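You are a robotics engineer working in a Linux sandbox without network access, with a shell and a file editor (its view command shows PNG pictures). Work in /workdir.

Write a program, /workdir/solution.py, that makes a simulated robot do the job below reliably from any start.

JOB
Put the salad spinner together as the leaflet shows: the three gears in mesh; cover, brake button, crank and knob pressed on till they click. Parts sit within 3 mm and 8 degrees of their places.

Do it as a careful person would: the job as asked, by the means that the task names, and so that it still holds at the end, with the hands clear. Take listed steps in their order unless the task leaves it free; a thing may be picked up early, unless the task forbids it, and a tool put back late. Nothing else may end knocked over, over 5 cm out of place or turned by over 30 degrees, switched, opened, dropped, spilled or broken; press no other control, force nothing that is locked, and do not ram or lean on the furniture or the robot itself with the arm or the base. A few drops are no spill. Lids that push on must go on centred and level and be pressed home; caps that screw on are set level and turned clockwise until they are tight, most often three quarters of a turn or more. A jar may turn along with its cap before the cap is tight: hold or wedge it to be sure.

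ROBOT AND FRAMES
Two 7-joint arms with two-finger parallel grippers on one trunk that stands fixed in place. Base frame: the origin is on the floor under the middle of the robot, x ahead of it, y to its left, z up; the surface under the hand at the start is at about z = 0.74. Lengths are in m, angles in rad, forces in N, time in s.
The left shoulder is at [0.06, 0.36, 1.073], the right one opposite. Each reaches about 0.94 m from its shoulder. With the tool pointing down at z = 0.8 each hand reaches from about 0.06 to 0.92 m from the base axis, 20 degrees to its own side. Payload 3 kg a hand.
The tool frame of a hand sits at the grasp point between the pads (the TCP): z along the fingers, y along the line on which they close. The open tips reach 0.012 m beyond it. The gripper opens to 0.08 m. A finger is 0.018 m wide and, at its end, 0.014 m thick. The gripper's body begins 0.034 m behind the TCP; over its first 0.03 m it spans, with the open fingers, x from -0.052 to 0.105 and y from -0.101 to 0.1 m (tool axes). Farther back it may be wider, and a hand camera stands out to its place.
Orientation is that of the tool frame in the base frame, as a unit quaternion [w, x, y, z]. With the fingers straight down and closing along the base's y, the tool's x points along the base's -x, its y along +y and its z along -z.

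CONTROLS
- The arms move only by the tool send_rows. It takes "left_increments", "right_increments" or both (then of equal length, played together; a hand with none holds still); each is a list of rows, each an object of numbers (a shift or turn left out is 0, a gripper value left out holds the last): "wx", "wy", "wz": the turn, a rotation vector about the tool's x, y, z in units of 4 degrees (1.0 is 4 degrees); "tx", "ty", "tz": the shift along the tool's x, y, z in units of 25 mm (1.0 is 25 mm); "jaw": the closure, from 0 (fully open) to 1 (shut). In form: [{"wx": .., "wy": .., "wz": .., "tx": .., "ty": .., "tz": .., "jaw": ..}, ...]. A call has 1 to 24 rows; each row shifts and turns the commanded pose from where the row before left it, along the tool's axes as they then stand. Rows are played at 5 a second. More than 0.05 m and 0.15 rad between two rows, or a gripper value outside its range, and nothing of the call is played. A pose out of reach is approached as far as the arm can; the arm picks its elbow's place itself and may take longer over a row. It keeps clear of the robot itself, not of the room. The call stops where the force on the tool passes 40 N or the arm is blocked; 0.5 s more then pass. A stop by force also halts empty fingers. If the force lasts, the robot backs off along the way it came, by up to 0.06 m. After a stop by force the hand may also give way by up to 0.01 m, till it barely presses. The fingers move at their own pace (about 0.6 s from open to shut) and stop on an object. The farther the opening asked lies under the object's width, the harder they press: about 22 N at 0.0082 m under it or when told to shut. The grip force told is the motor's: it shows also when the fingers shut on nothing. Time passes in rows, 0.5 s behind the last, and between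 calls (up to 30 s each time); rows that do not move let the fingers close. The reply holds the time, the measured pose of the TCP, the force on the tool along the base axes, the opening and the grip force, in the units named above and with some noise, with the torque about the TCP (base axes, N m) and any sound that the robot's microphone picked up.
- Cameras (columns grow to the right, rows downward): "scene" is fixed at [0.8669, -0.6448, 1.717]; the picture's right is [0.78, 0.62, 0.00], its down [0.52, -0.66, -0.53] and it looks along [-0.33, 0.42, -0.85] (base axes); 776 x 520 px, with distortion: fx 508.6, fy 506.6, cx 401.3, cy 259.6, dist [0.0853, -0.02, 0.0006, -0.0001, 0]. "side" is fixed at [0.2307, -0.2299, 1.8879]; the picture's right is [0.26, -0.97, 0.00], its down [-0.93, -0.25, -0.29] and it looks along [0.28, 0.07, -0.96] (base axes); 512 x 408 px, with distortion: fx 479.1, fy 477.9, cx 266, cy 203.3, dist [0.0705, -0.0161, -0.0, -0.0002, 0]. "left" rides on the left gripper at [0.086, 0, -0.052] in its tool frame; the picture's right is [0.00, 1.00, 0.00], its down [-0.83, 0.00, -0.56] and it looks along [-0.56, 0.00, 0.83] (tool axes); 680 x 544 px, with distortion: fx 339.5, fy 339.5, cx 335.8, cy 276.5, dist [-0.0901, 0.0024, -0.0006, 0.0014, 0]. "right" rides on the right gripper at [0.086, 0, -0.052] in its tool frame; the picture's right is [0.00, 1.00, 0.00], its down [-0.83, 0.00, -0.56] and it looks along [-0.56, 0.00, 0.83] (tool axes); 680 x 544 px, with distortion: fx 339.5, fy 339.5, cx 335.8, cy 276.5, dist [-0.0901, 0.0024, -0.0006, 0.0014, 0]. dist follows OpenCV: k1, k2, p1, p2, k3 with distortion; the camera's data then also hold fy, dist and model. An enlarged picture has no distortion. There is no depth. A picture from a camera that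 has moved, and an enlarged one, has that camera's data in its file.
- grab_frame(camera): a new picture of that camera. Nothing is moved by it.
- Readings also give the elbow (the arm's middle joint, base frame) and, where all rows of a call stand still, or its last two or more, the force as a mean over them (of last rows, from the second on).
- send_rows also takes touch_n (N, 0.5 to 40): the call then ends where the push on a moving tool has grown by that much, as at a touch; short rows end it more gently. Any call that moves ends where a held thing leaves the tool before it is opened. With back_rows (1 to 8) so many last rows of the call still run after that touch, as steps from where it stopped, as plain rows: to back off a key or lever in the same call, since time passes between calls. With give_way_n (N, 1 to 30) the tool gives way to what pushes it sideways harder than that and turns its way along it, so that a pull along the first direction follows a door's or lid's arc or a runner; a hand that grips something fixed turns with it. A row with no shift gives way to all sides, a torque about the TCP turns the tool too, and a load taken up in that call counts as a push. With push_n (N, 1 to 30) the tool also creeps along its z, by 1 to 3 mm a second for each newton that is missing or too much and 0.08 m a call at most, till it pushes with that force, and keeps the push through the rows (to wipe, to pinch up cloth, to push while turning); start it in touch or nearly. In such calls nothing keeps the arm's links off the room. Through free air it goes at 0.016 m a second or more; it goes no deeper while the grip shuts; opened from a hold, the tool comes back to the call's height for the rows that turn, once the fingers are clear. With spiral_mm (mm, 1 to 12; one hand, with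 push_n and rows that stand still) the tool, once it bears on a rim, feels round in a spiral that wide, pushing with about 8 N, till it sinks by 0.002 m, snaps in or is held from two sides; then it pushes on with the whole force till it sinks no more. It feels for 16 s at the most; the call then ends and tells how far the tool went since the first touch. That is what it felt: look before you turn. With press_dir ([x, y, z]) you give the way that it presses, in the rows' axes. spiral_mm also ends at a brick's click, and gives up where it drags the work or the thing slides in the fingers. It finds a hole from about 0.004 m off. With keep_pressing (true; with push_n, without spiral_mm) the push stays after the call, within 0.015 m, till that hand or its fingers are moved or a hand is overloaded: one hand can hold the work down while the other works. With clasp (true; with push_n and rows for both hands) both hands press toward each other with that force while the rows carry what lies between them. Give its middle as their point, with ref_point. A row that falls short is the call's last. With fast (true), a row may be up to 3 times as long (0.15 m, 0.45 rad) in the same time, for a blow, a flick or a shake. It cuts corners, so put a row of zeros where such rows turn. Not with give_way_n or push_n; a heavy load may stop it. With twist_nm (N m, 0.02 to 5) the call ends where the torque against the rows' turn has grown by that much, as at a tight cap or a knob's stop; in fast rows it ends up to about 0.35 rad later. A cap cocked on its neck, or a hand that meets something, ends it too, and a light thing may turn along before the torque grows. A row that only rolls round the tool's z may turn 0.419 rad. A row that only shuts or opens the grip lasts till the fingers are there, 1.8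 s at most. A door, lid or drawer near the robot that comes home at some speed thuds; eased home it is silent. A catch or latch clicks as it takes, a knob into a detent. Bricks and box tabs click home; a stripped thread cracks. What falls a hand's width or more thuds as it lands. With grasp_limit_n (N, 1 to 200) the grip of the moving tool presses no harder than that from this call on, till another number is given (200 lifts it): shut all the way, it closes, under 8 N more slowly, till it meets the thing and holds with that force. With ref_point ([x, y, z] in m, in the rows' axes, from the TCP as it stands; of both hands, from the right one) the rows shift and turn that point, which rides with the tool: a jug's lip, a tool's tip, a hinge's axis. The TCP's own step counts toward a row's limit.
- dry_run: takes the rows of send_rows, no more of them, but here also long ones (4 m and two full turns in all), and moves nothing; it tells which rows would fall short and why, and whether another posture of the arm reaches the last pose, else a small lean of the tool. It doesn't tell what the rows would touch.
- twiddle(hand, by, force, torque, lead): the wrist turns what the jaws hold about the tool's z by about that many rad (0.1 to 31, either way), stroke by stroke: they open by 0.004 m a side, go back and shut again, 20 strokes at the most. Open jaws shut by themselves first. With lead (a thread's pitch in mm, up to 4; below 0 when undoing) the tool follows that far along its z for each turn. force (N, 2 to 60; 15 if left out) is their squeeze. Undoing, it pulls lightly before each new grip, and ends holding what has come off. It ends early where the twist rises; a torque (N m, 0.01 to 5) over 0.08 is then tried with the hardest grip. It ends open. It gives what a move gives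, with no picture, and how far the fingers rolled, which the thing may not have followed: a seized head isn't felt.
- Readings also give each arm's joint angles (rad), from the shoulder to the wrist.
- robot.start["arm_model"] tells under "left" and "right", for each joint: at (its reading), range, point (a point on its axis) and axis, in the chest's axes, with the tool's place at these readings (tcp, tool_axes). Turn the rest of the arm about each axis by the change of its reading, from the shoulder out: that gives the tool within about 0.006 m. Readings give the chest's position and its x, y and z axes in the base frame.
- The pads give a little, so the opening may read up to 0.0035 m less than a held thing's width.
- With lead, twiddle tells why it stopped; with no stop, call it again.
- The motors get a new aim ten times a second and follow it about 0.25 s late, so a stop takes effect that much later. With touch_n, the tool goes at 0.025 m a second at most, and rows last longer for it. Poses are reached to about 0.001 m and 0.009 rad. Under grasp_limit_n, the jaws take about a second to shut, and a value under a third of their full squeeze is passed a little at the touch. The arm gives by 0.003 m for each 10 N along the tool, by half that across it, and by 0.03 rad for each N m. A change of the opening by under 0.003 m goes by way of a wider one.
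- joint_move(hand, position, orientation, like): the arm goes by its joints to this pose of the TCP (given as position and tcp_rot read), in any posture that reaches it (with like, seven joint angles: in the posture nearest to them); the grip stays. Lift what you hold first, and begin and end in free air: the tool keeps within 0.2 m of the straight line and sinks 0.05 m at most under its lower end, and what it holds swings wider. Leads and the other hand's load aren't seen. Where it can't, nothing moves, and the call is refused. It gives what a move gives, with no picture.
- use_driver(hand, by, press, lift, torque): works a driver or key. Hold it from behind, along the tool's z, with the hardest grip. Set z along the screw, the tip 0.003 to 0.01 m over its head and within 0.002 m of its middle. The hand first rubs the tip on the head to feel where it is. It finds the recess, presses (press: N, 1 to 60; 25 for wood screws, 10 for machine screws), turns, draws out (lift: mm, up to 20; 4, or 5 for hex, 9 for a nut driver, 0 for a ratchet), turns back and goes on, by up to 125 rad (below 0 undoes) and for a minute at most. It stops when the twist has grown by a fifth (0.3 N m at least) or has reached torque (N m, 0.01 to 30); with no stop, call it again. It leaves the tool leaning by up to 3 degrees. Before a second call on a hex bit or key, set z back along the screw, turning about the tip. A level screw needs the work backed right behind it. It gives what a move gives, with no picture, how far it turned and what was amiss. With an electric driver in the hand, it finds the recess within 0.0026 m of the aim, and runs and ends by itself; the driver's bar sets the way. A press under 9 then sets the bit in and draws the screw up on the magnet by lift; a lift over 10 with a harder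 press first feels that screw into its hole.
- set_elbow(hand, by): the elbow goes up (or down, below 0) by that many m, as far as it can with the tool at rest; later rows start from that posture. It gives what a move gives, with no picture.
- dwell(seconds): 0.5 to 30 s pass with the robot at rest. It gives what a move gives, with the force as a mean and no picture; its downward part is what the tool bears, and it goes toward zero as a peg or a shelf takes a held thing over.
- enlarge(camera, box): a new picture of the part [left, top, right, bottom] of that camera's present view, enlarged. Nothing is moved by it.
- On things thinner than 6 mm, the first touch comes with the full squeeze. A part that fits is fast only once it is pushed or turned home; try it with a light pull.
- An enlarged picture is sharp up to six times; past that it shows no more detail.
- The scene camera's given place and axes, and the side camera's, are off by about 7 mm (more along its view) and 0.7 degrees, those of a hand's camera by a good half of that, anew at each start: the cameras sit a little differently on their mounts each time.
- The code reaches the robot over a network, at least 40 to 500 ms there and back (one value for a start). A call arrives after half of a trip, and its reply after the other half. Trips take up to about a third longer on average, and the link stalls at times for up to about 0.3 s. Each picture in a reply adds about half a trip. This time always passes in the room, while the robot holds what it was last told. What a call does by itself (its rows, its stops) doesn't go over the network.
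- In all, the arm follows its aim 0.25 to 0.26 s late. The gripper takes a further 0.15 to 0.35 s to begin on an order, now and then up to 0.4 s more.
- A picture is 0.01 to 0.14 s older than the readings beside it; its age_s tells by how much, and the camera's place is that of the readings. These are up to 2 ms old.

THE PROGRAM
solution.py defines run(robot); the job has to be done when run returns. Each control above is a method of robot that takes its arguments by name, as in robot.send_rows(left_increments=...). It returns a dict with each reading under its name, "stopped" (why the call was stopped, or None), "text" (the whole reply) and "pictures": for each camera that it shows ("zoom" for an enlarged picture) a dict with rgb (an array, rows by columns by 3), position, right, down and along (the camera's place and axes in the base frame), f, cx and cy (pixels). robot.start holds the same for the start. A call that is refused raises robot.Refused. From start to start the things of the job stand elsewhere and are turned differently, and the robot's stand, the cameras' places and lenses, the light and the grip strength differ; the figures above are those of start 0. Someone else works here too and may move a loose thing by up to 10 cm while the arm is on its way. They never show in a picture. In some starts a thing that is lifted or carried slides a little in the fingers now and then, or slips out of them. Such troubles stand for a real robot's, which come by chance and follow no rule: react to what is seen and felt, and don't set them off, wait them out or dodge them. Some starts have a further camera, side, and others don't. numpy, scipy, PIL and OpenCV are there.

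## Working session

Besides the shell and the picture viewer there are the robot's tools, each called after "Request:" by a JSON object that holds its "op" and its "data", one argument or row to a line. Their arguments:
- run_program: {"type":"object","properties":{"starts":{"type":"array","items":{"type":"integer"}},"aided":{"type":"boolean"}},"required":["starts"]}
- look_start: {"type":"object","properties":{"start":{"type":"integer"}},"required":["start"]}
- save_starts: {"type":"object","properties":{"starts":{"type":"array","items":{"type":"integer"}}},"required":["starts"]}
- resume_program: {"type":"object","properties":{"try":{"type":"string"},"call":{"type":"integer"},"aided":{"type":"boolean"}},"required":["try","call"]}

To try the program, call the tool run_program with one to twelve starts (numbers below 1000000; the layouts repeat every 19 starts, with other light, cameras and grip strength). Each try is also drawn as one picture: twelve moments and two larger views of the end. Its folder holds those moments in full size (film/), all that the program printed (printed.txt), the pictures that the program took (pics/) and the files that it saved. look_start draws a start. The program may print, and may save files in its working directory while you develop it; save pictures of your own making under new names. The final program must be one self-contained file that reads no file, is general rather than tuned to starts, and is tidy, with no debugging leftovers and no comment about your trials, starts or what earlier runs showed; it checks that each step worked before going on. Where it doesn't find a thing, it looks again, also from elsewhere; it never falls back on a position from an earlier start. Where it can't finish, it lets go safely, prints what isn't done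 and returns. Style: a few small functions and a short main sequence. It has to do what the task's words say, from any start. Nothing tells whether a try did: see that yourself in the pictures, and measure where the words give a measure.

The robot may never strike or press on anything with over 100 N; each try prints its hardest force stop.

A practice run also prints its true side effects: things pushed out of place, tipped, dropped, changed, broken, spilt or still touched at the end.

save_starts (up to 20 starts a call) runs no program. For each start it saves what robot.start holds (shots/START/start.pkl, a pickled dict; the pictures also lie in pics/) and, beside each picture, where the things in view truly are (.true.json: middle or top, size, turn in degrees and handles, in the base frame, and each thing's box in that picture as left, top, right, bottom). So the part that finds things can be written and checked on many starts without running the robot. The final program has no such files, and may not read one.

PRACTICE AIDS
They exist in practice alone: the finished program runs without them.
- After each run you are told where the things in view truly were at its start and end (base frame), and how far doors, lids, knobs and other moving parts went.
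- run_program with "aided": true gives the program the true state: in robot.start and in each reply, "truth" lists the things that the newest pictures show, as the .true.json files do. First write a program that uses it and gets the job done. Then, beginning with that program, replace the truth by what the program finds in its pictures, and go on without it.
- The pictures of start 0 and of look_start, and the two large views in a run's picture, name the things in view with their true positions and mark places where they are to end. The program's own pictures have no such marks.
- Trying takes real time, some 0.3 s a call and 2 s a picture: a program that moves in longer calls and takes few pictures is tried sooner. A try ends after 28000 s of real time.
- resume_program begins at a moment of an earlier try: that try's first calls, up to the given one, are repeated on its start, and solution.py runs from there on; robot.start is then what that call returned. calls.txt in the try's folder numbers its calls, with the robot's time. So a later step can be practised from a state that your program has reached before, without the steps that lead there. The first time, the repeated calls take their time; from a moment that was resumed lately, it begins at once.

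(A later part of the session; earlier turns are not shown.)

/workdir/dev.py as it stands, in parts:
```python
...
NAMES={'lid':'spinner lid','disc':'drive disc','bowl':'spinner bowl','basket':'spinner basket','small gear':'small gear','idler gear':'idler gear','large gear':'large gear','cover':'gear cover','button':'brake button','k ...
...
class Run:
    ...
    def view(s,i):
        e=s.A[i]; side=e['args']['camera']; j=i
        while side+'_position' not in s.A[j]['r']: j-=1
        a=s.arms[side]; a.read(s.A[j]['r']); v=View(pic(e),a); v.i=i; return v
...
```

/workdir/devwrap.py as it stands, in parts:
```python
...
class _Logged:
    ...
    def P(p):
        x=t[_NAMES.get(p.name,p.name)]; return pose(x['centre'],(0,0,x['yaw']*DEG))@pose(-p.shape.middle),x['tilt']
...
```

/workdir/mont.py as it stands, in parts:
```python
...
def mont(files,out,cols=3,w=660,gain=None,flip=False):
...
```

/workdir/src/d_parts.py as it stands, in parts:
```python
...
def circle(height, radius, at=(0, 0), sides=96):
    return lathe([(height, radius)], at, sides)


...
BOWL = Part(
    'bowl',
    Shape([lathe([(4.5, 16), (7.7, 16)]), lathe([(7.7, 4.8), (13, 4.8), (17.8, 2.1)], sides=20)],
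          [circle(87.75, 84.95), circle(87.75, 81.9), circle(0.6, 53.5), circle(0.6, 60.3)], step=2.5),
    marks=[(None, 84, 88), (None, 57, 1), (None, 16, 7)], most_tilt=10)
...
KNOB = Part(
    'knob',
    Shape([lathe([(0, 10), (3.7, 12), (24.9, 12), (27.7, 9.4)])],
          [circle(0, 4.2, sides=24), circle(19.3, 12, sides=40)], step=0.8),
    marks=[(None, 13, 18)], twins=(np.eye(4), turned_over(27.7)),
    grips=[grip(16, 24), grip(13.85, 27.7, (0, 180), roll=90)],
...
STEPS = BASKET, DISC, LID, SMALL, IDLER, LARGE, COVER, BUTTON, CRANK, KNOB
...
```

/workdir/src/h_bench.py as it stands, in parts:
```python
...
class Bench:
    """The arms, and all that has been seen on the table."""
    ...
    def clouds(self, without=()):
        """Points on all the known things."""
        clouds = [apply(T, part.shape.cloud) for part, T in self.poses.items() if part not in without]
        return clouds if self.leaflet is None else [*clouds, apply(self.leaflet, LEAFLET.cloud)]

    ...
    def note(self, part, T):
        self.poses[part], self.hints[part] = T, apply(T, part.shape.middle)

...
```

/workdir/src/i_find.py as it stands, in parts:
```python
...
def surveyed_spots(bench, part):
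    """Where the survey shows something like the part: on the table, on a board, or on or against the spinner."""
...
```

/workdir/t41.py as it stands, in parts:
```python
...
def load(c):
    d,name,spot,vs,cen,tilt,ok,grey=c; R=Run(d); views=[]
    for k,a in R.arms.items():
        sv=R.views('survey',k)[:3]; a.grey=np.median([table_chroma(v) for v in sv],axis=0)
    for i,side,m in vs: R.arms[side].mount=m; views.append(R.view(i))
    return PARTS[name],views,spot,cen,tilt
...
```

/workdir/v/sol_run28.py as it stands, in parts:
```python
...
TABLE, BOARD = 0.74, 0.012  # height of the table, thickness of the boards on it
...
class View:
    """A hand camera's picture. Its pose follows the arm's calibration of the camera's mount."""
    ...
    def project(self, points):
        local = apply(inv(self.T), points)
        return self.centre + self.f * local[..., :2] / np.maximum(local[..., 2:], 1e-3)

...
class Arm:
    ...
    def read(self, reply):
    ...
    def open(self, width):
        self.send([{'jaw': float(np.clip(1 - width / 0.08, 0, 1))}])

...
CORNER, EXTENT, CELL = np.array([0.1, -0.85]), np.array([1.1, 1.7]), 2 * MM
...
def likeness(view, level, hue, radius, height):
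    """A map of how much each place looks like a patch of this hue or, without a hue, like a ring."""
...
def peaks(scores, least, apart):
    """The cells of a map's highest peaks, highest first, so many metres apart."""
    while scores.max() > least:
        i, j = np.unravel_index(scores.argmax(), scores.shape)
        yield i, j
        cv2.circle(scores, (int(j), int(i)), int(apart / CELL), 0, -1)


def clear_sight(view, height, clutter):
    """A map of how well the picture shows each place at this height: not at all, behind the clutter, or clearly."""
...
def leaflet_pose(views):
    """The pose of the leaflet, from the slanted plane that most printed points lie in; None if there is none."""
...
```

```bash
cd /workdir && sed -n '/===== small/,$p' runs/029_start272/trace.txt | cut -c1-210 | head -40; sed -n '/TUCK knob/,$p' runs/029_start273/trace.txt | cut -c1-210 | head -50
```

```text
  488 #261  ===== small gear
  515 #275  survey done
  524 #281  search small gear r [519.2 -54.8 739.8] yaw 163.4 tilt 0.5 q 0.64 1s | err [0.2 0.2 0.3] true tilt 0 yaw 164
  524 #281  MAKE ROOM small gear bowl (array([611., -55., 784.]), 0, -90.0)
  531 #287    fit lid 2 moved [-0.3  0.1  0.1] yaw -0.1 tilt 0.1 q 0.67 | err [-0.4  0.4 -0.6] true tilt 0 yaw -121
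  546 #293  ROOM MADE right [39.3  0.   0. ] total [ 18.9 -11.8   0. ] forces [[0.1, -0.4, 0.8], [-3.7, -0.3, 0.7], [0.3, 0.0, -0.5]]
  553 #299    fit lid 2 moved [-1.6 -0.2  0. ] yaw -0.8 tilt 0.1 q 0.67 | err [-0.6  0.2 -0.5] true tilt 0 yaw -122
  553 #299  ROOM bowl (array([648., -55., 784.]), 0, -92.0) believed [647.5 -55.2 784.6]
  553 #299  !! transfer small gear there is no way to take hold of it
  559 #305    fit lid 2 moved [ 0.2 -0.3  0.1] yaw 0.1 tilt 0.1 q 0.72 | err [-0.4 -0.1 -0.5] true tilt 0 yaw -122
  566 #311  search small gear r [519.  -55.1 740. ] yaw 163.4 tilt 0.6 q 0.67 1s | err [ 0.  -0.   0.5] true tilt 0 yaw 164
  566 #312  choose right 21 tool tilt 20 lean 20 head 178 -> [648.7 -55.1 842. ] yaw 57.8 tilt 0.0 head 72 turn 180 [ 1.7  0.4 14.2] 0s 
  577 #316    fit small gear 1 moved [ 0.1 -0.6 -0.4] yaw 0.1 tilt 0.2 q 0.77 | err [ 0.1 -0.7  0.2] true tilt 0 yaw 164
  584 #320     stopped in pick small gear : stopped in row 5 (right hand): the force on the tool changed by as much as was asked; the commanded pose now l
  585 #321  picked small gear opening 23.6 off [-0.5 -0.   0.3]
  589 #322     stopped in insert small gear : stopped in row 15 (right hand): the held thing left the tool; the commanded pose is now the measured one
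  590 #323     HEARD thud, thud
  592 #324  !! transfer small gear it slipped out of the fingers
  600 #331    fit lid 2 moved [-0.1 -0.1 -0. ] yaw 0.0 tilt 0.1 q 0.66 | err [-0.5 -0.2 -0.5] true tilt 0 yaw -122
  628 #345  survey done
  638 #351  search small gear r [ 734.8 -375.5  766.5] yaw 112.8 tilt 55.0 q 0.13 22s | err [656.3 143.2 756.1] true tilt 90 yaw -64
  669 #357  search small gear r [ 702.8 -805.3  743.5] yaw 46.2 tilt 58.6 q 0.08 18s | err [ 623.2 -288.3  732.8] true tilt 90 yaw -64
  695 #363  search small gear r [ 684.7 -790.8  775.6] yaw 121.3 tilt 51.6 q 0.32 18s | err [ 606.2 -270.8  765.4] true tilt 90 yaw -64
  721 #369  search small gear r [ 735.5 -383.5  752.7] yaw 61.7 tilt 63.3 q 0.25 17s | err [654.1 140.4 741.8] true tilt 90 yaw -64
  767 #383  survey done
  776 #389  search small gear r [ 729.4 -376.7  768.2] yaw 151.1 tilt 92.3 q 0.13 20s | err [651.9 142.8 755. ] true tilt 90 yaw -64
  776 #389  !! find small gear the small gear is nowhere to be seen
  802 #391  VERDICT bas 0.0/0 dis 0.3/0 lid 1.2/0 sma 1110.5/90 idl 200.5/0 lar 380.2/0 cov 411.1/0 bra 381.2/0 cra 533.3/0 kno 133.9/0 hex -2 sq -32 sounds ['', 'thud, thud']
  802 #391  END real 1148
  860 #498  TUCK knob right side 148 d 100
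  876 #504    fit knob 1 moved [-0.   0.2 -0.6] yaw 0.3 tilt 0.0 q 0.77 | err [ 0.3 -0.1 -1.1] true tilt 0 yaw -28
  888 #512  picked knob opening 23.6 off [-0.2  0.   0.8]
  905 #518  ===== knob
  936 #533  survey done
  948 #539  search knob r [ 288.6 -321.1  755.2] yaw 172.9 tilt 141.9 q 0.30 10s | err [-202.9 -333.1   -9.7] true tilt 0 yaw -34
  976 #548  search knob r [ 318.9 -585.7  747.9] yaw -4.3 tilt 52.4 q 0.26 11s | err [-181.  -586.7    2.4] true tilt 0 yaw -34
  997 #554  search knob r [ 227.6 -429.1  739.8] yaw -2.9 tilt 82.4 q 0.22 15s | err [-258.7 -441.3  -12.3] true tilt 0 yaw -34
 1025 #561  search knob l [244.2 395.1 714.3] yaw 5.7 tilt 92.1 q 0.25 11s | err [-255.6  397.   -40.2] true tilt 0 yaw -34
 1051 #568  search knob r [458.4  86.8 761.4] yaw -27.9 tilt 97.1 q 0.26 12s | err [-27.9  74.8   5.7] true tilt 0 yaw -34
 1070 #574  search knob r [554.4   8.3 826.4] yaw 8.1 tilt 13.9 q 0.34 14s | err [55.5 -6.8 85.8] true tilt 0 yaw -34
 1113 #588  survey done
 1125 #594  search knob r [ 228.2 -383.1  788.3] yaw 4.3 tilt 120.4 q 0.23 12s | err [-259.8 -395.1   27.3] true tilt 0 yaw -34
 1125 #595     dry: right hand would fall short: row 4, 5, 6 (row 4: the arm would meet the robot's body; short by 0.042 m and 0.209 rad; another posture of the arm reach
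 1125 #596     dry: right hand would fall short: row 4, 5, 6 (row 4: joint 2, 4 at its end (1 is at the shoulder); short by 0.052 m and 0.209 rad; another posture of the 
 1125 #597     dry: right hand would fall short: row 3, 4, 5, 6 (row 3: joint 2, 4 at its end (1 is at the shoulder); short by 0.015 m and 0.035 rad; another posture of t
 1148 #604  search knob r [ 213.2 -246.7  758. ] yaw 0.8 tilt 88.9 q 0.24 11s | err [-286.6 -272.5    4.2] true tilt 0 yaw -34
 1170 #610  search knob r [ 767.3 -726.4  770.8] yaw 169.6 tilt 129.4 q 0.24 12s | err [ 256.7 -736.7    8. ] true tilt 0 yaw -34
 1197 #618  search knob r [ 354.1 -518.5  735.5] yaw 0.1 tilt 81.3 q 0.30 13s | err [-159.6 -530.4  -16.4] true tilt 0 yaw -34
 1220 #625  search knob l [823.3 844.1 710.6] yaw 179.2 tilt 62.3 q 0.18 12s | err [335.6 832.  -36.9] true tilt 0 yaw -34
 1238 #631  search knob l [802.7 833.4 720.2] yaw -1.4 tilt 142.7 q 0.23 12s | err [302.6 813.  -44.8] true tilt 0 yaw -34
 1238 #631  !! find knob the knob is nowhere to be seen
 1256 #633  VERDICT bas 0.0/0 dis 0.3/0 lid 1.2/0 sma 1.0/0 idl 0.6/0 lar 1.2/0 cov 0.3/0 bra 0.7/0 cra 0.6/0 kno 176.4/0 hex 5 sq 0 sounds ['', 'snapsnapsnap']
 1256 #633  END real 1728
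```

```bash
cd /workdir && cat > t65.py <<'E'
import pickle,glob,numpy as np,collections
out=[]
for f in sorted(glob.glob('runs/02[0-9]_*/log.pkl')):
    L=pickle.load(open(f,'rb')); J=[]
    for i,(n,k,r,st) in enumerate(L):
        for sd in('left','right'):
            if sd+'_joint angles' in r and (sd+'_increments' in k): J.append((*np.degrees(r[sd+'_joint angles']),i,st))
    A=np.array([j[:8] for j in J])
    if not len(A): continue
    m=np.abs(A[:,4]).argmax(); m6=A[:,5].argmin()
    out.append((abs(A[m,4]),f.split('/')[1],A[m,4].round(),A[m,5].round(),J[m][-1],int(A[m,7]),'min j6',A[m6,5].round(),A[m6,4].round()))
print(len(out))
for o in sorted(out,reverse=True)[:24]: print(o[1:])
L=pickle.load(open('runs/029_start267/log.pkl','rb')); print(np.degrees(L[0][2]['arm_model']['left']['range']).round())
E
python3 t65.py
```

```text
92
('029_start267', np.float64(-151.0), np.float64(-33.0), 'main', 395, 'min j6', np.float64(-33.0), np.float64(-145.0))
('029_start275', np.float64(-124.0), np.float64(4.0), 'tuck', 300, 'min j6', np.float64(-7.0), np.float64(-92.0))
('023_start244', np.float64(-121.0), np.float64(1.0), 'pick small gear', 304, 'min j6', np.float64(-15.0), np.float64(-45.0))
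('024_start230', np.float64(-117.0), np.float64(3.0), 'tuck', 324, 'min j6', np.float64(1.0), np.float64(-1.0))
('023_start230', np.float64(-113.0), np.float64(20.0), 'tuck', 294, 'min j6', np.float64(11.0), np.float64(-21.0))
('022_start230', np.float64(-112.0), np.float64(22.0), 'tuck', 293, 'min j6', np.float64(3.0), np.float64(-11.0))
('024_start244', np.float64(-112.0), np.float64(25.0), 'draw_out brake button', 590, 'min j6', np.float64(-15.0), np.float64(-46.0))
('022_start242', np.float64(-112.0), np.float64(25.0), 'tuck', 310, 'min j6', np.float64(12.0), np.float64(-21.0))
('024_start242', np.float64(-111.0), np.float64(13.0), 'pick idler gear', 303, 'min j6', np.float64(-1.0), np.float64(-32.0))
('024_start241', np.float64(-111.0), np.float64(6.0), 'tuck', 246, 'min j6', np.float64(6.0), np.float64(-88.0))
('029_start266', np.float64(-110.0), np.float64(52.0), 'pick idler gear', 372, 'min j6', np.float64(12.0), np.float64(-1.0))
('023_start245', np.float64(-110.0), np.float64(28.0), 'tuck', 582, 'min j6', np.float64(3.0), np.float64(-45.0))
('024_start245', np.float64(-110.0), np.float64(40.0), 'pick brake button', 594, 'min j6', np.float64(12.0), np.float64(-32.0))
('020_start136', np.float64(-107.0), np.float64(14.0), 'pick brake button', 784, 'min j6', np.float64(-24.0), np.float64(41.0))
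('024_start229', np.float64(-107.0), np.float64(23.0), 'tuck', 769, 'min j6', np.float64(10.0), np.float64(-26.0))
('026_start247', np.float64(-106.0), np.float64(50.0), 'pick idler gear', 261, 'min j6', np.float64(1.0), np.float64(26.0))
('020_start138', np.float64(103.0), np.float64(21.0), 'pick knob', 864, 'min j6', np.float64(-0.0), np.float64(-23.0))
('029_start276', np.float64(-103.0), np.float64(38.0), 'pick small gear', 264, 'min j6', np.float64(-14.0), np.float64(9.0))
('021_start219', np.float64(-102.0), np.float64(38.0), 'pick small gear', 224, 'min j6', np.float64(-10.0), np.float64(22.0))
('024_start228', np.float64(-100.0), np.float64(-3.0), 'pick idler gear', 250, 'min j6', np.float64(-3.0), np.float64(-98.0))
('029_start273', np.float64(-100.0), np.float64(29.0), 'pick knob', 510, 'min j6', np.float64(-0.0), np.float64(-3.0))
('022_start231', np.float64(-100.0), np.float64(40.0), 'pick idler gear', 720, 'min j6', np.float64(12.0), np.float64(-43.0))
('029_start269', np.float64(-99.0), np.float64(7.0), 'tuck', 262, 'min j6', np.float64(-4.0), np.float64(-9.0))
('021_start210', np.float64(-99.0), np.float64(2.0), 'pick knob', 433, 'min j6', np.float64(2.0), np.float64(-87.0))
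[[-164.  164.]
 [ -99.   99.]
 [-164.  164.]
 [   6.  174.]
 [-164.  164.]
 [ -33.  179.]
 [-209.  119.]]
```

```bash
cd /workdir && cat src/g_search.py; sed -n 1,75p src/c_fit.py; cat devload.py; ls runs/029_start273 runs/029_start273/pics | head -20; cat mont.py
```

```text
def slide(shape, T, views, reach, grain):
    """Shifts T to where the shape's edges, blurred by grain, lie best on the pictures; returns a score and the pose."""
    middle = apply(T, shape.middle)
    motions, shifts, score = [], [], 0
    for view in views:
        _, pixels, normals = model_edges(shape, T, view)
        if len(pixels) < 8:
            return 0, T
        scale = view.scale(middle)
        shift, match = best_shift(shape, T, view, pixels, normals, reach, grain)
        motions.append(pixel_motion(view, np.array([middle, middle]), np.eye(2)) / scale)
        shifts.append(shift / scale)
        score += match / len(views)
    J, shifts = np.concatenate(motions), np.concatenate(shifts)
    step = np.linalg.solve(J.T @ J + 1e-3 * np.eye(3), J.T @ shifts)
    return score / (1 + (np.linalg.norm(J @ step - shifts) / (6 * grain)) ** 2), pose(step) @ T


def polish(shape, T, views, reach=0.0, **options):
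    """Refines the pose again and again while that finds more edges."""
    T, found = refine(shape, T, views, reach, **options)
    for _ in range(4):
        again, more = refine(shape, T, views, **options)
        if more < found + 0.02:
            break
        T, found = again, more
    return T, found


TILTS = 0, 10, 20, 33, 48, 90, 180, 27, 15, 40, 62, 55, 76, 105, 120, 135, 150, 165  # the commonest first


def guesses(part, tilt, spot):
    """Poses with the part's middle at or over the spot and this tilt to all sides; a tilt may prop the middle up."""
    shape, count = part.shape, (24 if len(part.turns) > 1 else 44) * np.sin(tilt) ** 0.7
    for side, turn in itertools.product(np.linspace(0, 2 * np.pi, max(1, round(count)), endpoint=False), part.turns):
        T = spin(side) @ pose(turn=(tilt, 0, 0)) @ spin(turn * DEG - side) @ pose(-shape.middle)
        propped = max(0, -(shape.cloud[::7] @ T[2, :3]).min() - T[2, 3] - shape.middle[2])
        yield from (pose(spot + lift * UP) @ T for lift in np.linspace(0, propped, 1 + int(propped / 0.014)))


def best_twin(part, T, views, **options):
    """The best fit among the poses in which the part looks nearly as it does at T."""
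    grain = 0.35 * MM + part.shape.radius / 100
    twins = sorted((slide(part.shape, T @ twin, views, 0, grain) for twin in part.twins), key=first, reverse=True)
    return max((polish(part.shape, T, views, **options) for _, T in twins[:2]), key=second)


def search(part, views, spot):
    """Finds a part's pose near a spot with no guess of its attitude; returns it with the share of edges found."""
    shape = part.shape
    grain = 0.7 * MM + shape.radius / 50
    fits = []
    for tilt in (tilt * DEG for tilt in TILTS if tilt <= part.most_tilt):
        slid = [slide(shape, T, views, max(0.025, 0.6 * shape.radius), grain) for T in guesses(part, tilt, spot)]
        for _, T in sorted(slid, key=first, reverse=True)[:2]:
            fits.append(best_twin(part, polish(shape, T, views)[0], views))
        if max(found for _, found in fits) > SURE:
            break
    return max(fits, key=second)
# ---------------------------------------------------------------- pictures and edge fitting

SURE, FAIR, SEEN = 0.46, 0.42, 0.33  # shares of a model's edges that a good, a fair and a passable fit find
HUES = {'red': (-5, 25, 0.3), 'blue': (122, 25, 0.2), 'green': (-127, 15, 0.3), 'yellow': (-78, 14, 0.42),
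        'wood': (-50, 24, 0.11)}  # angle, tolerance and least strength of the chroma


class View:
    """A hand camera's picture. Its pose follows the arm's calibration of the camera's mount."""

    def __init__(self, picture, arm):
        self.rgb = np.ascontiguousarray(picture['rgb'])
        self.f, self.centre = picture['f'], np.array([picture['cx'], picture['cy']])
        self.size = np.array(self.rgb.shape[1::-1])
        self.image = np.log(cv2.GaussianBlur(self.rgb.astype(np.float32), (0, 0), 1.0) + 20)
        self.edges = edge_field(self.image, 0.0035)
        self.arm, self.tool = arm, arm.tool.copy()
        axes = np.column_stack([picture[k] for k in ('right', 'down', 'along')])
        self.tool[:3, :3] = Rotation.from_matrix(axes @ MOUNT[:3, :3].T).as_matrix()
        self.covers = [(Shape(fingers(arm.opening - MM, 0.8), step=50), self.tool)]
        self.fields = {}

    @property
    def T(self):
        return self.tool @ self.arm.mount

    def project(self, points):
        local = apply(inv(self.T), points)
        return self.centre + self.f * local[..., :2] / np.maximum(local[..., 2:], 1e-3)

    def ray(self, pixels):
        flat = (np.asarray(pixels, float) - self.centre) / self.f
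        return np.concatenate([flat, np.ones_like(flat[..., :1])], -1) @ self.T[:3, :3].T

    def on_plane(self, pixels, height):
        rays = self.ray(pixels)
        return self.T[:3, 3] + rays * (height - self.T[2, 3]) / np.minimum(rays[..., 2:], -1e-3)

    def inside(self, pixels, margin=3):
        return ((pixels > margin) & (pixels < self.size - 1 - margin)).all(-1)

    def scale(self, point):
        """Pixels to a metre at this point."""
        return self.f / apply(inv(self.T), point)[..., 2]

    def visible(self, points):
        shown = self.inside(self.project(points))
        for shape, T in self.covers:
            shown[shown] = ~shape.hides(apply(inv(T), points[shown]), apply(inv(T), self.T[:3, 3]))
        return shown

    def tinted(self, image, hue):
        """Where an image from this camera has the hue, measured against the table's colour."""
        u, v = np.moveaxis(chroma(image) - self.arm.grey, -1, 0)
        angle, within, strength = HUES[hue]
        return (u * u + v * v > strength ** 2) & (np.abs(wrap(np.arctan2(v, u) - angle * DEG)) < within * DEG)

    def field(self, cell, hue):
        """The picture in cells of so many pixels: its edge field, and whether it has the hue (1) or not (-1)."""
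        if (cell, hue) not in self.fields:
            small, edges = (cv2.resize(x, None, fx=1 / cell, fy=1 / cell, interpolation=cv2.INTER_AREA)
                            for x in (self.image, self.edges))
            edges = cv2.GaussianBlur(edges, (0, 0), 0.8) * max(1, cell / 2)
            edges /= np.maximum(1, np.linalg.norm(edges, axis=2, keepdims=True))
            colour = 2.0 * self.tinted(small, hue) - 1 if hue else np.zeros(small.shape[:2])
            self.fields[cell, hue] = np.dstack([edges, colour]).astype(np.float32)
        return self.fields[cell, hue]


def chroma(image):
    return image[..., ::2] - image[..., 1:2]


def doubled(vectors):
    """Plane vectors with their angles doubled, so that opposite ones agree."""
import pickle,glob,cv2,numpy as np,os
def rundir(run):
    return run if isinstance(run,str) else glob.glob(f'/workdir/runs/{run:03d}_*')[0]
def load_log(run):
    d=rundir(run)
    log=pickle.load(open(d+'/log.pkl','rb'))
    files=[f for f in sorted(glob.glob(d+'/pics/*.png'),key=lambda f:int(os.path.basename(f).split('_')[0])) if not os.path.basename(f).startswith('000_')]
    need=sum(len(r['pictures']) for n,k,r,t in log[1:])
    files=files[len(files)-need:]
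    out=[]
    for i,(n,k,r,tag) in enumerate(log):
        for c,p in r['pictures'].items(): p['file']=f'{d}/pics/000_{c}.png' if i==0 else files.pop(0)
        out.append(dict(i=i,call=n,args=k,r=r,tag=tag))
    return out
def pic(e,c=None):
    c=c or list(e['r']['pictures'])[0]
    p=dict(e['r']['pictures'][c]); p['rgb']=cv2.imread(p['file'])[...,::-1].copy(); return p
runs/029_start273:
calls.txt
film
film.png
fits.pkl
log.pkl
pics
printed.txt
solution.py
trace.txt

runs/029_start273/pics:
000_left.json
000_left.png
000_right.json
000_right.png
000_scene.json
000_scene.png
000_side.json
000_side.png
import cv2,numpy as np,pickle,sys
def load(f):
    if f.endswith('.pkl'): return pickle.load(open(f,'rb'))['rgb'][...,::-1]
    return cv2.imread(f)
def mont(files,out,cols=3,w=660,gain=None,flip=False):
    ims=[]
    for f in files:
        i=load(f) if isinstance(f,str) else f
        if flip: i=i[::-1,::-1]
        i=cv2.resize(i,(w,int(w*0.8)),interpolation=cv2.INTER_AREA)
        g=gain or 235/max(np.percentile(i,99.5),1)
        i=cv2.convertScaleAbs(i,alpha=g)
        if isinstance(f,str): cv2.putText(i,f.split('/')[-1],(4,14),0,0.45,(255,0,255),1)
        ims.append(i)
    while len(ims)%cols: ims.append(ims[0]*0)
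    cv2.imwrite(out,np.vstack([np.hstack(ims[i:i+cols]) for i in range(0,len(ims),cols)]))
if __name__=='__main__':
    mont(sys.argv[4:],sys.argv[1],int(sys.argv[2]),int(sys.argv[3]))
```

```bash
cd /workdir && cat > t66.py <<'E'
exec(open('dev.py').read())
R=Run('runs/029_start273'); vs=[R.view(e['i']) for e in R.A if e['call']=='enlarge' and e['tag']=='survey' and e['i']>518]
print(len(vs),[v.i for v in vs]); P=np.array([.5,.012,.754]); ims=[]
for v in vs[:12]:
    u=v.project(P[None])[0].astype(int); im=cv2.copyMakeBorder(v.rgb[...,::-1],400,400,400,400,0); u=np.clip(u,-300,900)+400
    c=im[u[1]-80:u[1]+80,u[0]-100:u[0]+100].copy(); cv2.circle(c,(100,80),25,(255,0,255),1); ims.append(c)
mont(ims,'pics/x.png',4,400)
E
python3 t66.py
```

```text
12 [522, 524, 526, 529, 531, 533, 577, 579, 581, 584, 586, 588]
```

View /workdir/pics/x.png

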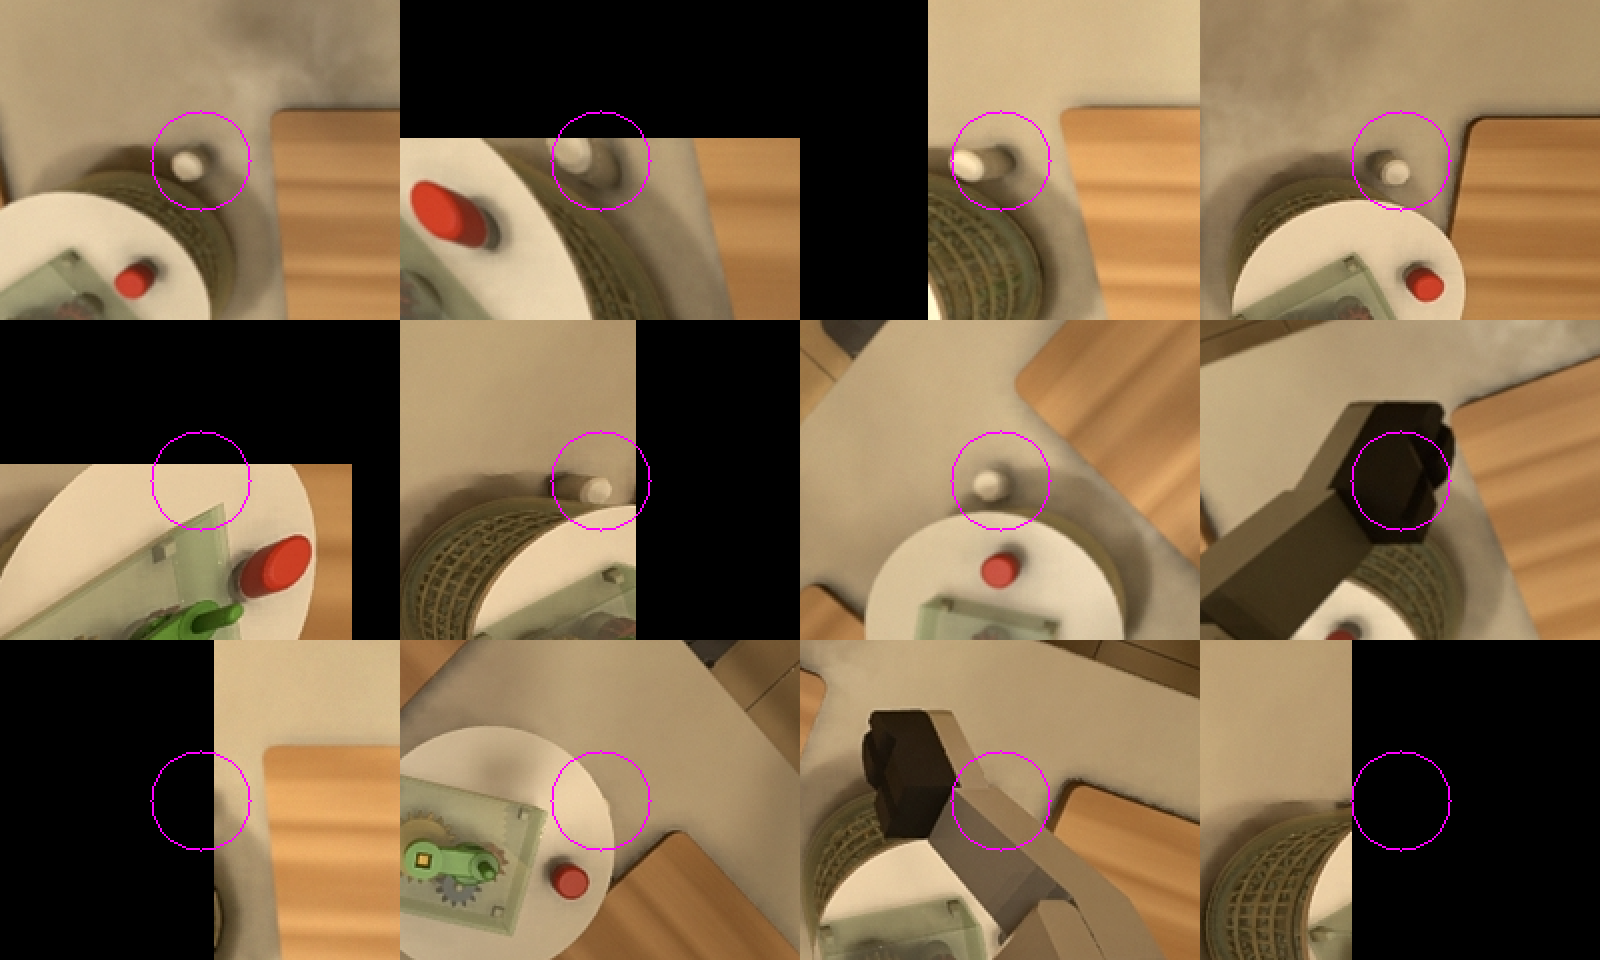

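```bash
cd /workdir && cat > t67.py <<'E'
exec(open('dev.py').read())
PARTS={p.name:p for p in (BOWL,*STEPS)}
def cases(pattern,name='knob',later=True):
    for d in sorted(glob.glob(pattern)):
        if not os.path.exists(d+'/fits.pkl'): continue
        F=pickle.load(open(d+'/fits.pkl','rb')); L=pickle.load(open(d+'/log.pkl','rb'))
        sv=[i for i,(n,k,r,t) in enumerate(L) if n=='enlarge' and t=='survey']; groups=[sv[i:i+6] for i in range(0,len(sv)-5,6)]; R=None
        for gi,g in enumerate(groups):
            nxt=groups[gi+1][0] if gi+1<len(groups) else 1e9
            f=next((f for f in F if f[0]=='search' and f[1]==name and g[-1]<f[3][0][0]<nxt),None)
            if f is None or (gi>0)!=later: continue
            tr=[t for i in range(g[0],min(len(L),f[3][-1][0]+1)) for t in L[i][2].get('truth',[]) if t['name']==NAMES.get(name,name)]
            if not tr or tr[0]['centre'][2]<.7: continue
            if R is None: R=Run(d)
            for ff in F:
                for c,sd,m in ff[3]: R.arms[sd].mount=m
            b=Bench.__new__(Bench); b.poses={}; b.hints={}; b.views=[R.view(i) for i in g]; b.boards=[]; b.leaflet=leaflet_pose(b.views)
            for n,P in f[6].items(): b.note(PARTS[n],P)
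            b.stack=[p for p in (BOWL,*STEPS) if p in b.poses and p is not PARTS[name] and np.linalg.norm((b.hints[p]-b.hints[BOWL])[:2])<.07]
            yield d[5:],g[0],b,np.array(tr[0]['centre']),tr[0]['tilt']
def rank(spots,c):
    return next((i for i,s in enumerate(spots) if np.linalg.norm((s-c)[:2])<.025),9)
if __name__=='__main__':
    M0=KNOB.marks
    for later,pat in((True,'runs/0[12]*'),(False,'runs/02[69]*')):
      for d,g,b,c,tilt in cases(pat,later=later):
        out=[]
        for m in (M0,[(None,10.5,27)],[(None,13,18),(None,10.5,27)],[(None,12,24)]):
            KNOB.marks=m; out.append(rank(surveyed_spots(b,KNOB),c))
        print(d,g,(c*1000).round(),'tilt',tilt,'d %.0f'%(1000*np.linalg.norm((c-b.hints[BOWL])[:2])),out,flush=True)
E
timeout 570 python3 t67.py
```

```text
Traceback (most recent call last):
  File "/workdir/t67.py", line 26, in <module>
    for d,g,b,c,tilt in cases(pat,later=later):
                        ~~~~~^^^^^^^^^^^^^^^^^
  File "/workdir/t67.py", line 14, in cases
    if R is None: R=Run(d)
                    ~~~^^^
  File "<string>", line 12, in __init__
  File "/workdir/devload.py", line 12, in load_log
    for c,p in r['pictures'].items(): p['file']=f'{d}/pics/000_{c}.png' if i==0 else files.pop(0)
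                                                                                     ~~~~~~~~~^^^
IndexError: pop from empty list
```

```bash
cd /workdir && for d in runs/0{1,2}*; do echo "$(echo $d | cut -c6-8) $(ls $d/pics 2>/dev/null | wc -l)"; done | awk '{s[$1]+=$2;n[$1]++} END{for(k in s) print k,n[k],s[k]}' | sort | tr '\n' ';'; df -h /workdir | tail -1; sed -i "s/if not os.path.exists(d+'\/fits.pkl'): continue/if not os.path.exists(d+'\/fits.pkl') or len(glob.glob(d+'\/pics\/*.png'))<30: continue/" t67.py; timeout 570 python3 t67.py
```

```text
010 8 0;011 1 0;012 12 0;013 8 0;014 12 0;015 2 370;016 12 2546;017 12 2340;018 12 2574;019 12 2486;020 12 4116;021 12 2420;022 12 4640;023 12 3618;024 12 3514;025 12 2510;026 12 2516;027 8 644;028 12 2512;029 12 3128;/dev/vda        252G   11G   71G  14% /
017_start64 76 [ 594. -412.  766.] tilt 0 d 375 [0, 0, 0, 0]
017_start65 88 [ 660. -395.  766.] tilt 0 d 351 [0, 0, 0, 0]
019_start102 487 [ 595. -296.  766.] tilt 0 d 259 [0, 0, 0, 0]
019_start102 520 [ 584. -239.  766.] tilt 0 d 202 [0, 0, 0, 0]
019_start105 454 [ 468. -370.  752.] tilt 90 d 412 [0, 4, 0, 0]
019_start107 434 [ 458. -459.  766.] tilt 0 d 427 [0, 0, 0, 0]
019_start124 342 [ 468. -370.  752.] tilt 90 d 410 [2, 5, 1, 1]
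020_start134 666 [ 411. -237.  752.] tilt 90 d 304 [0, 9, 2, 2]
020_start138 826 [ 445. -105.  752.] tilt 90 d 172 [1, 3, 2, 2]
021_start218 436 [ 519. -347.  754.] tilt 0 d 281 [2, 1, 2, 1]
021_start219 394 [ 468. -370.  752.] tilt 90 d 412 [0, 4, 0, 0]
023_start229 81 [ 411. -237.  752.] tilt 90 d 300 [0, 9, 2, 9]
023_start242 78 [ 386. -564.  754.] tilt 0 d 443 [0, 0, 0, 0]
023_start243 746 [509. -93. 754.] tilt 0 d 94 [0, 0, 2, 0]
023_start245 729 [572. 177. 754.] tilt 0 d 96 [0, 0, 0, 0]
024_start229 773 [501.  32. 752.] tilt 90 d 93 [2, 4, 3, 2]
024_start231 118 [ 518. -522.  754.] tilt 0 d 479 [1, 0, 1, 0]
024_start231 442 [ 518. -522.  754.] tilt 0 d 484 [2, 0, 1, 1]
024_start233 83 [ 491. -260.  766.] tilt 0 d 202 [0, 0, 0, 0]
024_start240 375 [ 362. -476.  766.] tilt 0 d 458 [1, 0, 1, 1]
024_start241 585 [653.  88. 754.] tilt 0 d 96 [0, 0, 0, 0]
024_start243 710 [ 502. -100.  754.] tilt 0 d 95 [0, 0, 1, 0]
024_start245 702 [566. 173. 754.] tilt 0 d 97 [0, 0, 0, 0]
026_start1016 484 [ 515. -325.  754.] tilt 0 d 270 [9, 1, 1, 1]
026_start1016 550 [ 515. -325.  754.] tilt 0 d 270 [0, 0, 0, 0]
026_start247 444 [ 585. -381.  766.] tilt 0 d 282 [1, 0, 0, 0]
026_start248 266 [ 411. -237.  752.] tilt 90 d 299 [0, 9, 1, 5]
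029_start266 665 [ 486. -270.  766.] tilt 0 d 196 [1, 0, 0, 0]
029_start267 140 [ 411. -237.  752.] tilt 90 d 300 [0, 9, 2, 5]
029_start271 127 [ 491. -260.  766.] tilt 0 d 203 [0, 0, 0, 0]
029_start271 519 [ 512. -167.  754.] tilt 0 d 100 [2, 0, 0, 0]
029_start273 522 [500.  12. 754.] tilt 0 d 101 [9, 4, 9, 5]
029_start273 577 [500.  12. 754.] tilt 0 d 101 [9, 9, 4, 9]
029_start276 444 [ 468. -370.  752.] tilt 90 d 418 [0, 4, 0, 0]
029_start277 727 [678.  36. 754.] tilt 0 d 103 [0, 0, 0, 0]
026_start1016 3 [ 506. -253.  754.] tilt 0 d 237 [0, 0, 1, 1]
026_start1018 3 [ 530. -470.  754.] tilt 0 d 453 [0, 0, 0, 0]
026_start1023 3 [ 642. -384.  766.] tilt 0 d 445 [1, 0, 0, 0]
026_start247 3 [ 557. -448.  766.] tilt 0 d 351 [0, 0, 0, 0]
026_start248 3 [ 411. -237.  752.] tilt 90 d 300 [0, 9, 1, 1]
026_start249 3 [ 391. -313.  766.] tilt 0 d 239 [0, 0, 0, 0]
026_start250 3 [ 518. -522.  754.] tilt 0 d 479 [1, 0, 1, 0]
026_start251 3 [ 557. -337.  766.] tilt 0 d 256 [0, 0, 0, 0]
026_start252 3 [ 491. -260.  766.] tilt 0 d 202 [0, 0, 0, 0]
026_start253 3 [ 556. -169.  766.] tilt 0 d 146 [0, 0, 0, 0]
026_start256 3 [ 506. -253.  754.] tilt 0 d 238 [1, 0, 1, 0]
026_start265 3 [ 390. -351.  754.] tilt 0 d 298 [0, 0, 0, 0]
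029_start266 3 [ 557. -448.  766.] tilt 0 d 351 [0, 0, 0, 0]
029_start267 3 [ 411. -237.  752.] tilt 90 d 300 [0, 9, 2, 5]
029_start268 3 [ 391. -313.  766.] tilt 0 d 239 [0, 0, 0, 0]
029_start269 3 [ 518. -522.  754.] tilt 0 d 479 [1, 0, 1, 0]
029_start270 3 [ 557. -337.  766.] tilt 0 d 256 [0, 0, 0, 0]
029_start272 3 [ 556. -169.  766.] tilt 0 d 147 [0, 0, 0, 0]
```

```bash
cd /workdir && cat > t68.py <<'E'
import sys; a=sys.argv[1:]
exec(open('t67.py').read().split("if __name__=='__main__':\n    M0")[0])
_t=View.tinted; TH=[.1]
def tinted(s,image,hue):
    if hue!='white': return _t(s,image,hue)
    light=image.mean(-1); return light>cv2.GaussianBlur(light,(41,41),9)+TH[0]
View.tinted=tinted
ring=(None,13,18)
V=[(.1,[ring]),(.1,[('white',11,26)]),(.1,[ring,('white',11,26)]),(.06,[ring,('white',11,26)]),(.15,[ring,('white',11,26)]),(.1,[ring,ring,('white',11,26)])]
for later,pat in ((True,'runs/02[0-4]*'),(False,'runs/026*')) if a[0]=='0' else ((True,'runs/02[69]*'),(True,'runs/01[79]*'),(False,'runs/029*')):
  for d,g,b,c,tilt in cases(pat,later=later):
    out=[]
    for TH[0],KNOB.marks in V: out.append(rank(surveyed_spots(b,KNOB),c))
    print(d,g,'t',tilt,'d %.0f'%(1000*np.linalg.norm((c-b.hints[BOWL])[:2])),out,flush=True)
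E
(timeout 570 python3 t68.py 0 > o1.txt & timeout 570 python3 t68.py 1 > o2.txt; wait); cat o1.txt o2.txt | grep -v "\[0, 0, 0, 0, 0, 0\]"; cat o1.txt o2.txt | wc -l
```

```text
020_start138 826 t 90 d 172 [1, 3, 0, 0, 0, 0]
021_start218 436 t 0 d 281 [2, 9, 9, 9, 3, 1]
023_start229 81 t 90 d 300 [0, 9, 0, 0, 0, 0]
023_start243 746 t 0 d 94 [0, 4, 1, 9, 0, 0]
023_start245 729 t 0 d 96 [0, 9, 1, 0, 0, 0]
024_start229 773 t 90 d 93 [2, 9, 0, 0, 0, 0]
024_start231 118 t 0 d 479 [1, 9, 0, 0, 2, 1]
024_start231 442 t 0 d 484 [2, 9, 0, 0, 2, 1]
024_start240 375 t 0 d 458 [1, 0, 0, 0, 0, 0]
024_start243 710 t 0 d 95 [0, 4, 0, 9, 0, 0]
024_start245 702 t 0 d 97 [0, 2, 0, 0, 0, 0]
026_start1016 3 t 0 d 237 [0, 9, 1, 1, 1, 1]
026_start1018 3 t 0 d 453 [0, 9, 1, 1, 1, 1]
026_start1023 3 t 0 d 445 [1, 0, 0, 0, 0, 0]
026_start248 3 t 90 d 300 [0, 2, 0, 0, 0, 0]
026_start250 3 t 0 d 479 [1, 9, 0, 1, 1, 0]
026_start256 3 t 0 d 238 [1, 9, 9, 9, 9, 1]
026_start1016 484 t 0 d 270 [9, 9, 9, 9, 9, 4]
026_start1016 550 t 0 d 270 [0, 0, 0, 0, 0, 1]
026_start247 444 t 0 d 282 [1, 0, 0, 0, 0, 0]
026_start248 266 t 90 d 299 [0, 2, 0, 0, 0, 0]
029_start266 665 t 0 d 196 [1, 1, 0, 0, 0, 0]
029_start267 140 t 90 d 300 [0, 9, 0, 0, 0, 0]
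029_start271 519 t 0 d 100 [2, 0, 0, 0, 0, 0]
029_start273 522 t 0 d 101 [9, 9, 9, 9, 9, 9]
029_start273 577 t 0 d 101 [9, 9, 9, 9, 9, 9]
017_start65 88 t 0 d 351 [0, 1, 1, 1, 1, 1]
019_start124 342 t 90 d 410 [2, 1, 0, 0, 0, 0]
029_start267 3 t 90 d 300 [0, 9, 0, 0, 0, 0]
029_start269 3 t 0 d 479 [1, 9, 0, 0, 2, 1]
029_start274 3 t 0 d 350 [3, 9, 9, 9, 5, 3]
029_start275 3 t 0 d 237 [0, 9, 1, 1, 2, 1]
029_start277 3 t 0 d 454 [1, 5, 0, 0, 0, 0]
58
```

```bash
cd /workdir; cat > t69.py <<'E'
exec(open('t67.py').read().split("if __name__=='__main__':\n    M0")[0])
ims=[]
for pat in ('runs/029_start273','runs/026_start1016'):
 for d,g,b,c,tilt in cases(pat):
    clutter=np.concatenate(b.clouds(without=[KNOB]))[::3]; i,j=((c[:2]-CORNER)/CELL).astype(int)
    S=[clear_sight(v,TABLE+.018,clutter) for v in b.views]; Lk=[likeness(v,TABLE,*KNOB.marks[0]) for v in b.views]
    M=np.sum(np.multiply(S,Lk),0)/(sum(S)+.5); w=np.s_[i-4:i+5,j-4:j+5]
    print(d,g,'true %.2f'%M[w].max(),[('%.2f'%s[i,j],'%.2f'%l[w].max()) for s,l in zip(S,Lk)])
    print([((CORNER+CELL*np.array(at)).round(2).tolist(),round(float(M[at]),2),round(float(sum(S)[at]),1)) for at in itertools.islice(peaks(M.copy(),.06,.03),14)])
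    print('spots',[(s*1000).round().astype(int).tolist() for s in surveyed_spots(b,KNOB)])
    im=cv2.applyColorMap(np.uint8(np.clip(M/.4,0,1)*255),cv2.COLORMAP_JET); cv2.circle(im,(j,i),14,(255,255,255),1); ims.append(im[::-1,::-1])
cv2.imwrite('pics/x.png',np.vstack([np.hstack(ims[:2]),np.hstack(ims[2:4])]))
E
python3 t69.py
```

```text
029_start273 522 true 0.18 [('1.00', '0.68'), ('1.00', '0.00'), ('1.00', '0.01'), ('1.00', '0.51'), ('0.05', '0.00'), ('1.00', '-0.00')]
[([0.28, -0.3], 0.36, 2.0), ([0.33, -0.57], 0.33, 2.0), ([0.24, -0.46], 0.3, 2.0), ([0.24, 0.43], 0.28, 2.0), ([0.47, 0.1], 0.26, 3.0), ([0.69, -0.47], 0.23, 3.0), ([0.47, 0.4], 0.22, 2.0), ([0.46, -0.47], 0.21, 2.0), ([0.47, 0.36], 0.21, 2.0), ([0.46, -0.17], 0.21, 3.0), ([0.66, 0.09], 0.2, 4.1), ([0.47, 0.14], 0.19, 3.0), ([0.7, 0.34], 0.18, 4.0), ([0.66, 0.2], 0.18, 4.0)]
spots [[278, -300, 754], [334, -574, 754], [238, -456, 754], [238, 430, 754], [468, 96, 754], [532, -16, 872]]
029_start273 577 true 0.22 [('1.00', '0.43'), ('1.00', '0.21'), ('0.00', '0.00'), ('0.05', '0.17'), ('1.00', '0.31'), ('0.00', '0.00')]
[([0.25, -0.41], 0.25, 2.0), ([0.77, 0.8], 0.24, 1.0), ([0.82, -0.85], 0.23, 1.0), ([0.35, -0.5], 0.22, 2.0), ([0.5, 0.01], 0.22, 3.0), ([0.96, 0.16], 0.21, 1.1), ([1.14, 0.21], 0.21, 1.0), ([0.18, 0.46], 0.21, 1.0), ([1.01, -0.67], 0.21, 1.0), ([1.01, -0.27], 0.2, 1.1), ([0.88, 0.8], 0.2, 1.0), ([0.77, -0.8], 0.2, 1.0), ([0.66, 0.1], 0.2, 4.0), ([0.46, -0.32], 0.2, 4.0)]
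spots [[250, -406, 766], [206, -240, 766], [784, -740, 766], [358, -506, 766], [812, 844, 766], [774, 798, 754]]
026_start1016 484 true 0.20 [('1.00', '0.01'), ('0.00', '0.00'), ('0.00', '0.00'), ('1.00', '0.59'), ('1.00', '0.09'), ('1.00', '0.54')]
[([0.3, -0.31], 0.37, 2.0), ([0.57, -0.57], 0.26, 3.0), ([0.8, -0.57], 0.24, 3.0), ([0.57, -0.27], 0.23, 4.0), ([0.25, 0.43], 0.21, 2.0), ([0.56, 0.28], 0.2, 4.0), ([0.52, -0.33], 0.2, 4.0), ([0.57, -0.02], 0.2, 6.0), ([0.25, -0.45], 0.19, 2.0), ([1.18, 0.04], 0.19, 1.2), ([0.57, -0.31], 0.18, 4.0), ([0.56, 0.25], 0.18, 4.0), ([0.76, 0.06], 0.18, 6.0), ([0.38, 0.33], 0.18, 2.0)]
spots [[304, -314, 754], [568, -572, 754], [260, 434, 766], [796, -574, 754], [304, 36, 766], [566, -270, 754]]
026_start1016 550 true 0.23 [('1.00', '0.65'), ('1.00', '0.01'), ('0.00', '0.00'), ('1.00', '0.55'), ('1.00', '0.52'), ('1.00', '0.58')]
[([1.11, -0.28], 0.33, 1.0), ([0.2, 0.24], 0.3, 1.0), ([0.2, -0.24], 0.29, 1.0), ([0.27, -0.42], 0.25, 2.0), ([0.56, -0.02], 0.24, 4.0), ([0.8, 0.28], 0.24, 4.0), ([0.56, 0.27], 0.23, 5.0), ([0.52, -0.33], 0.23, 5.0), ([0.76, -0.02], 0.22, 2.1), ([0.75, -0.24], 0.22, 2.1), ([1.0, -0.77], 0.22, 1.0), ([1.12, -0.09], 0.21, 2.0), ([1.08, -0.05], 0.21, 3.0), ([0.8, -0.02], 0.21, 2.0)]
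spots [[516, -324, 766], [1114, -276, 754], [378, 480, 766], [202, 240, 754], [202, -238, 754], [1064, 44, 766]]
```

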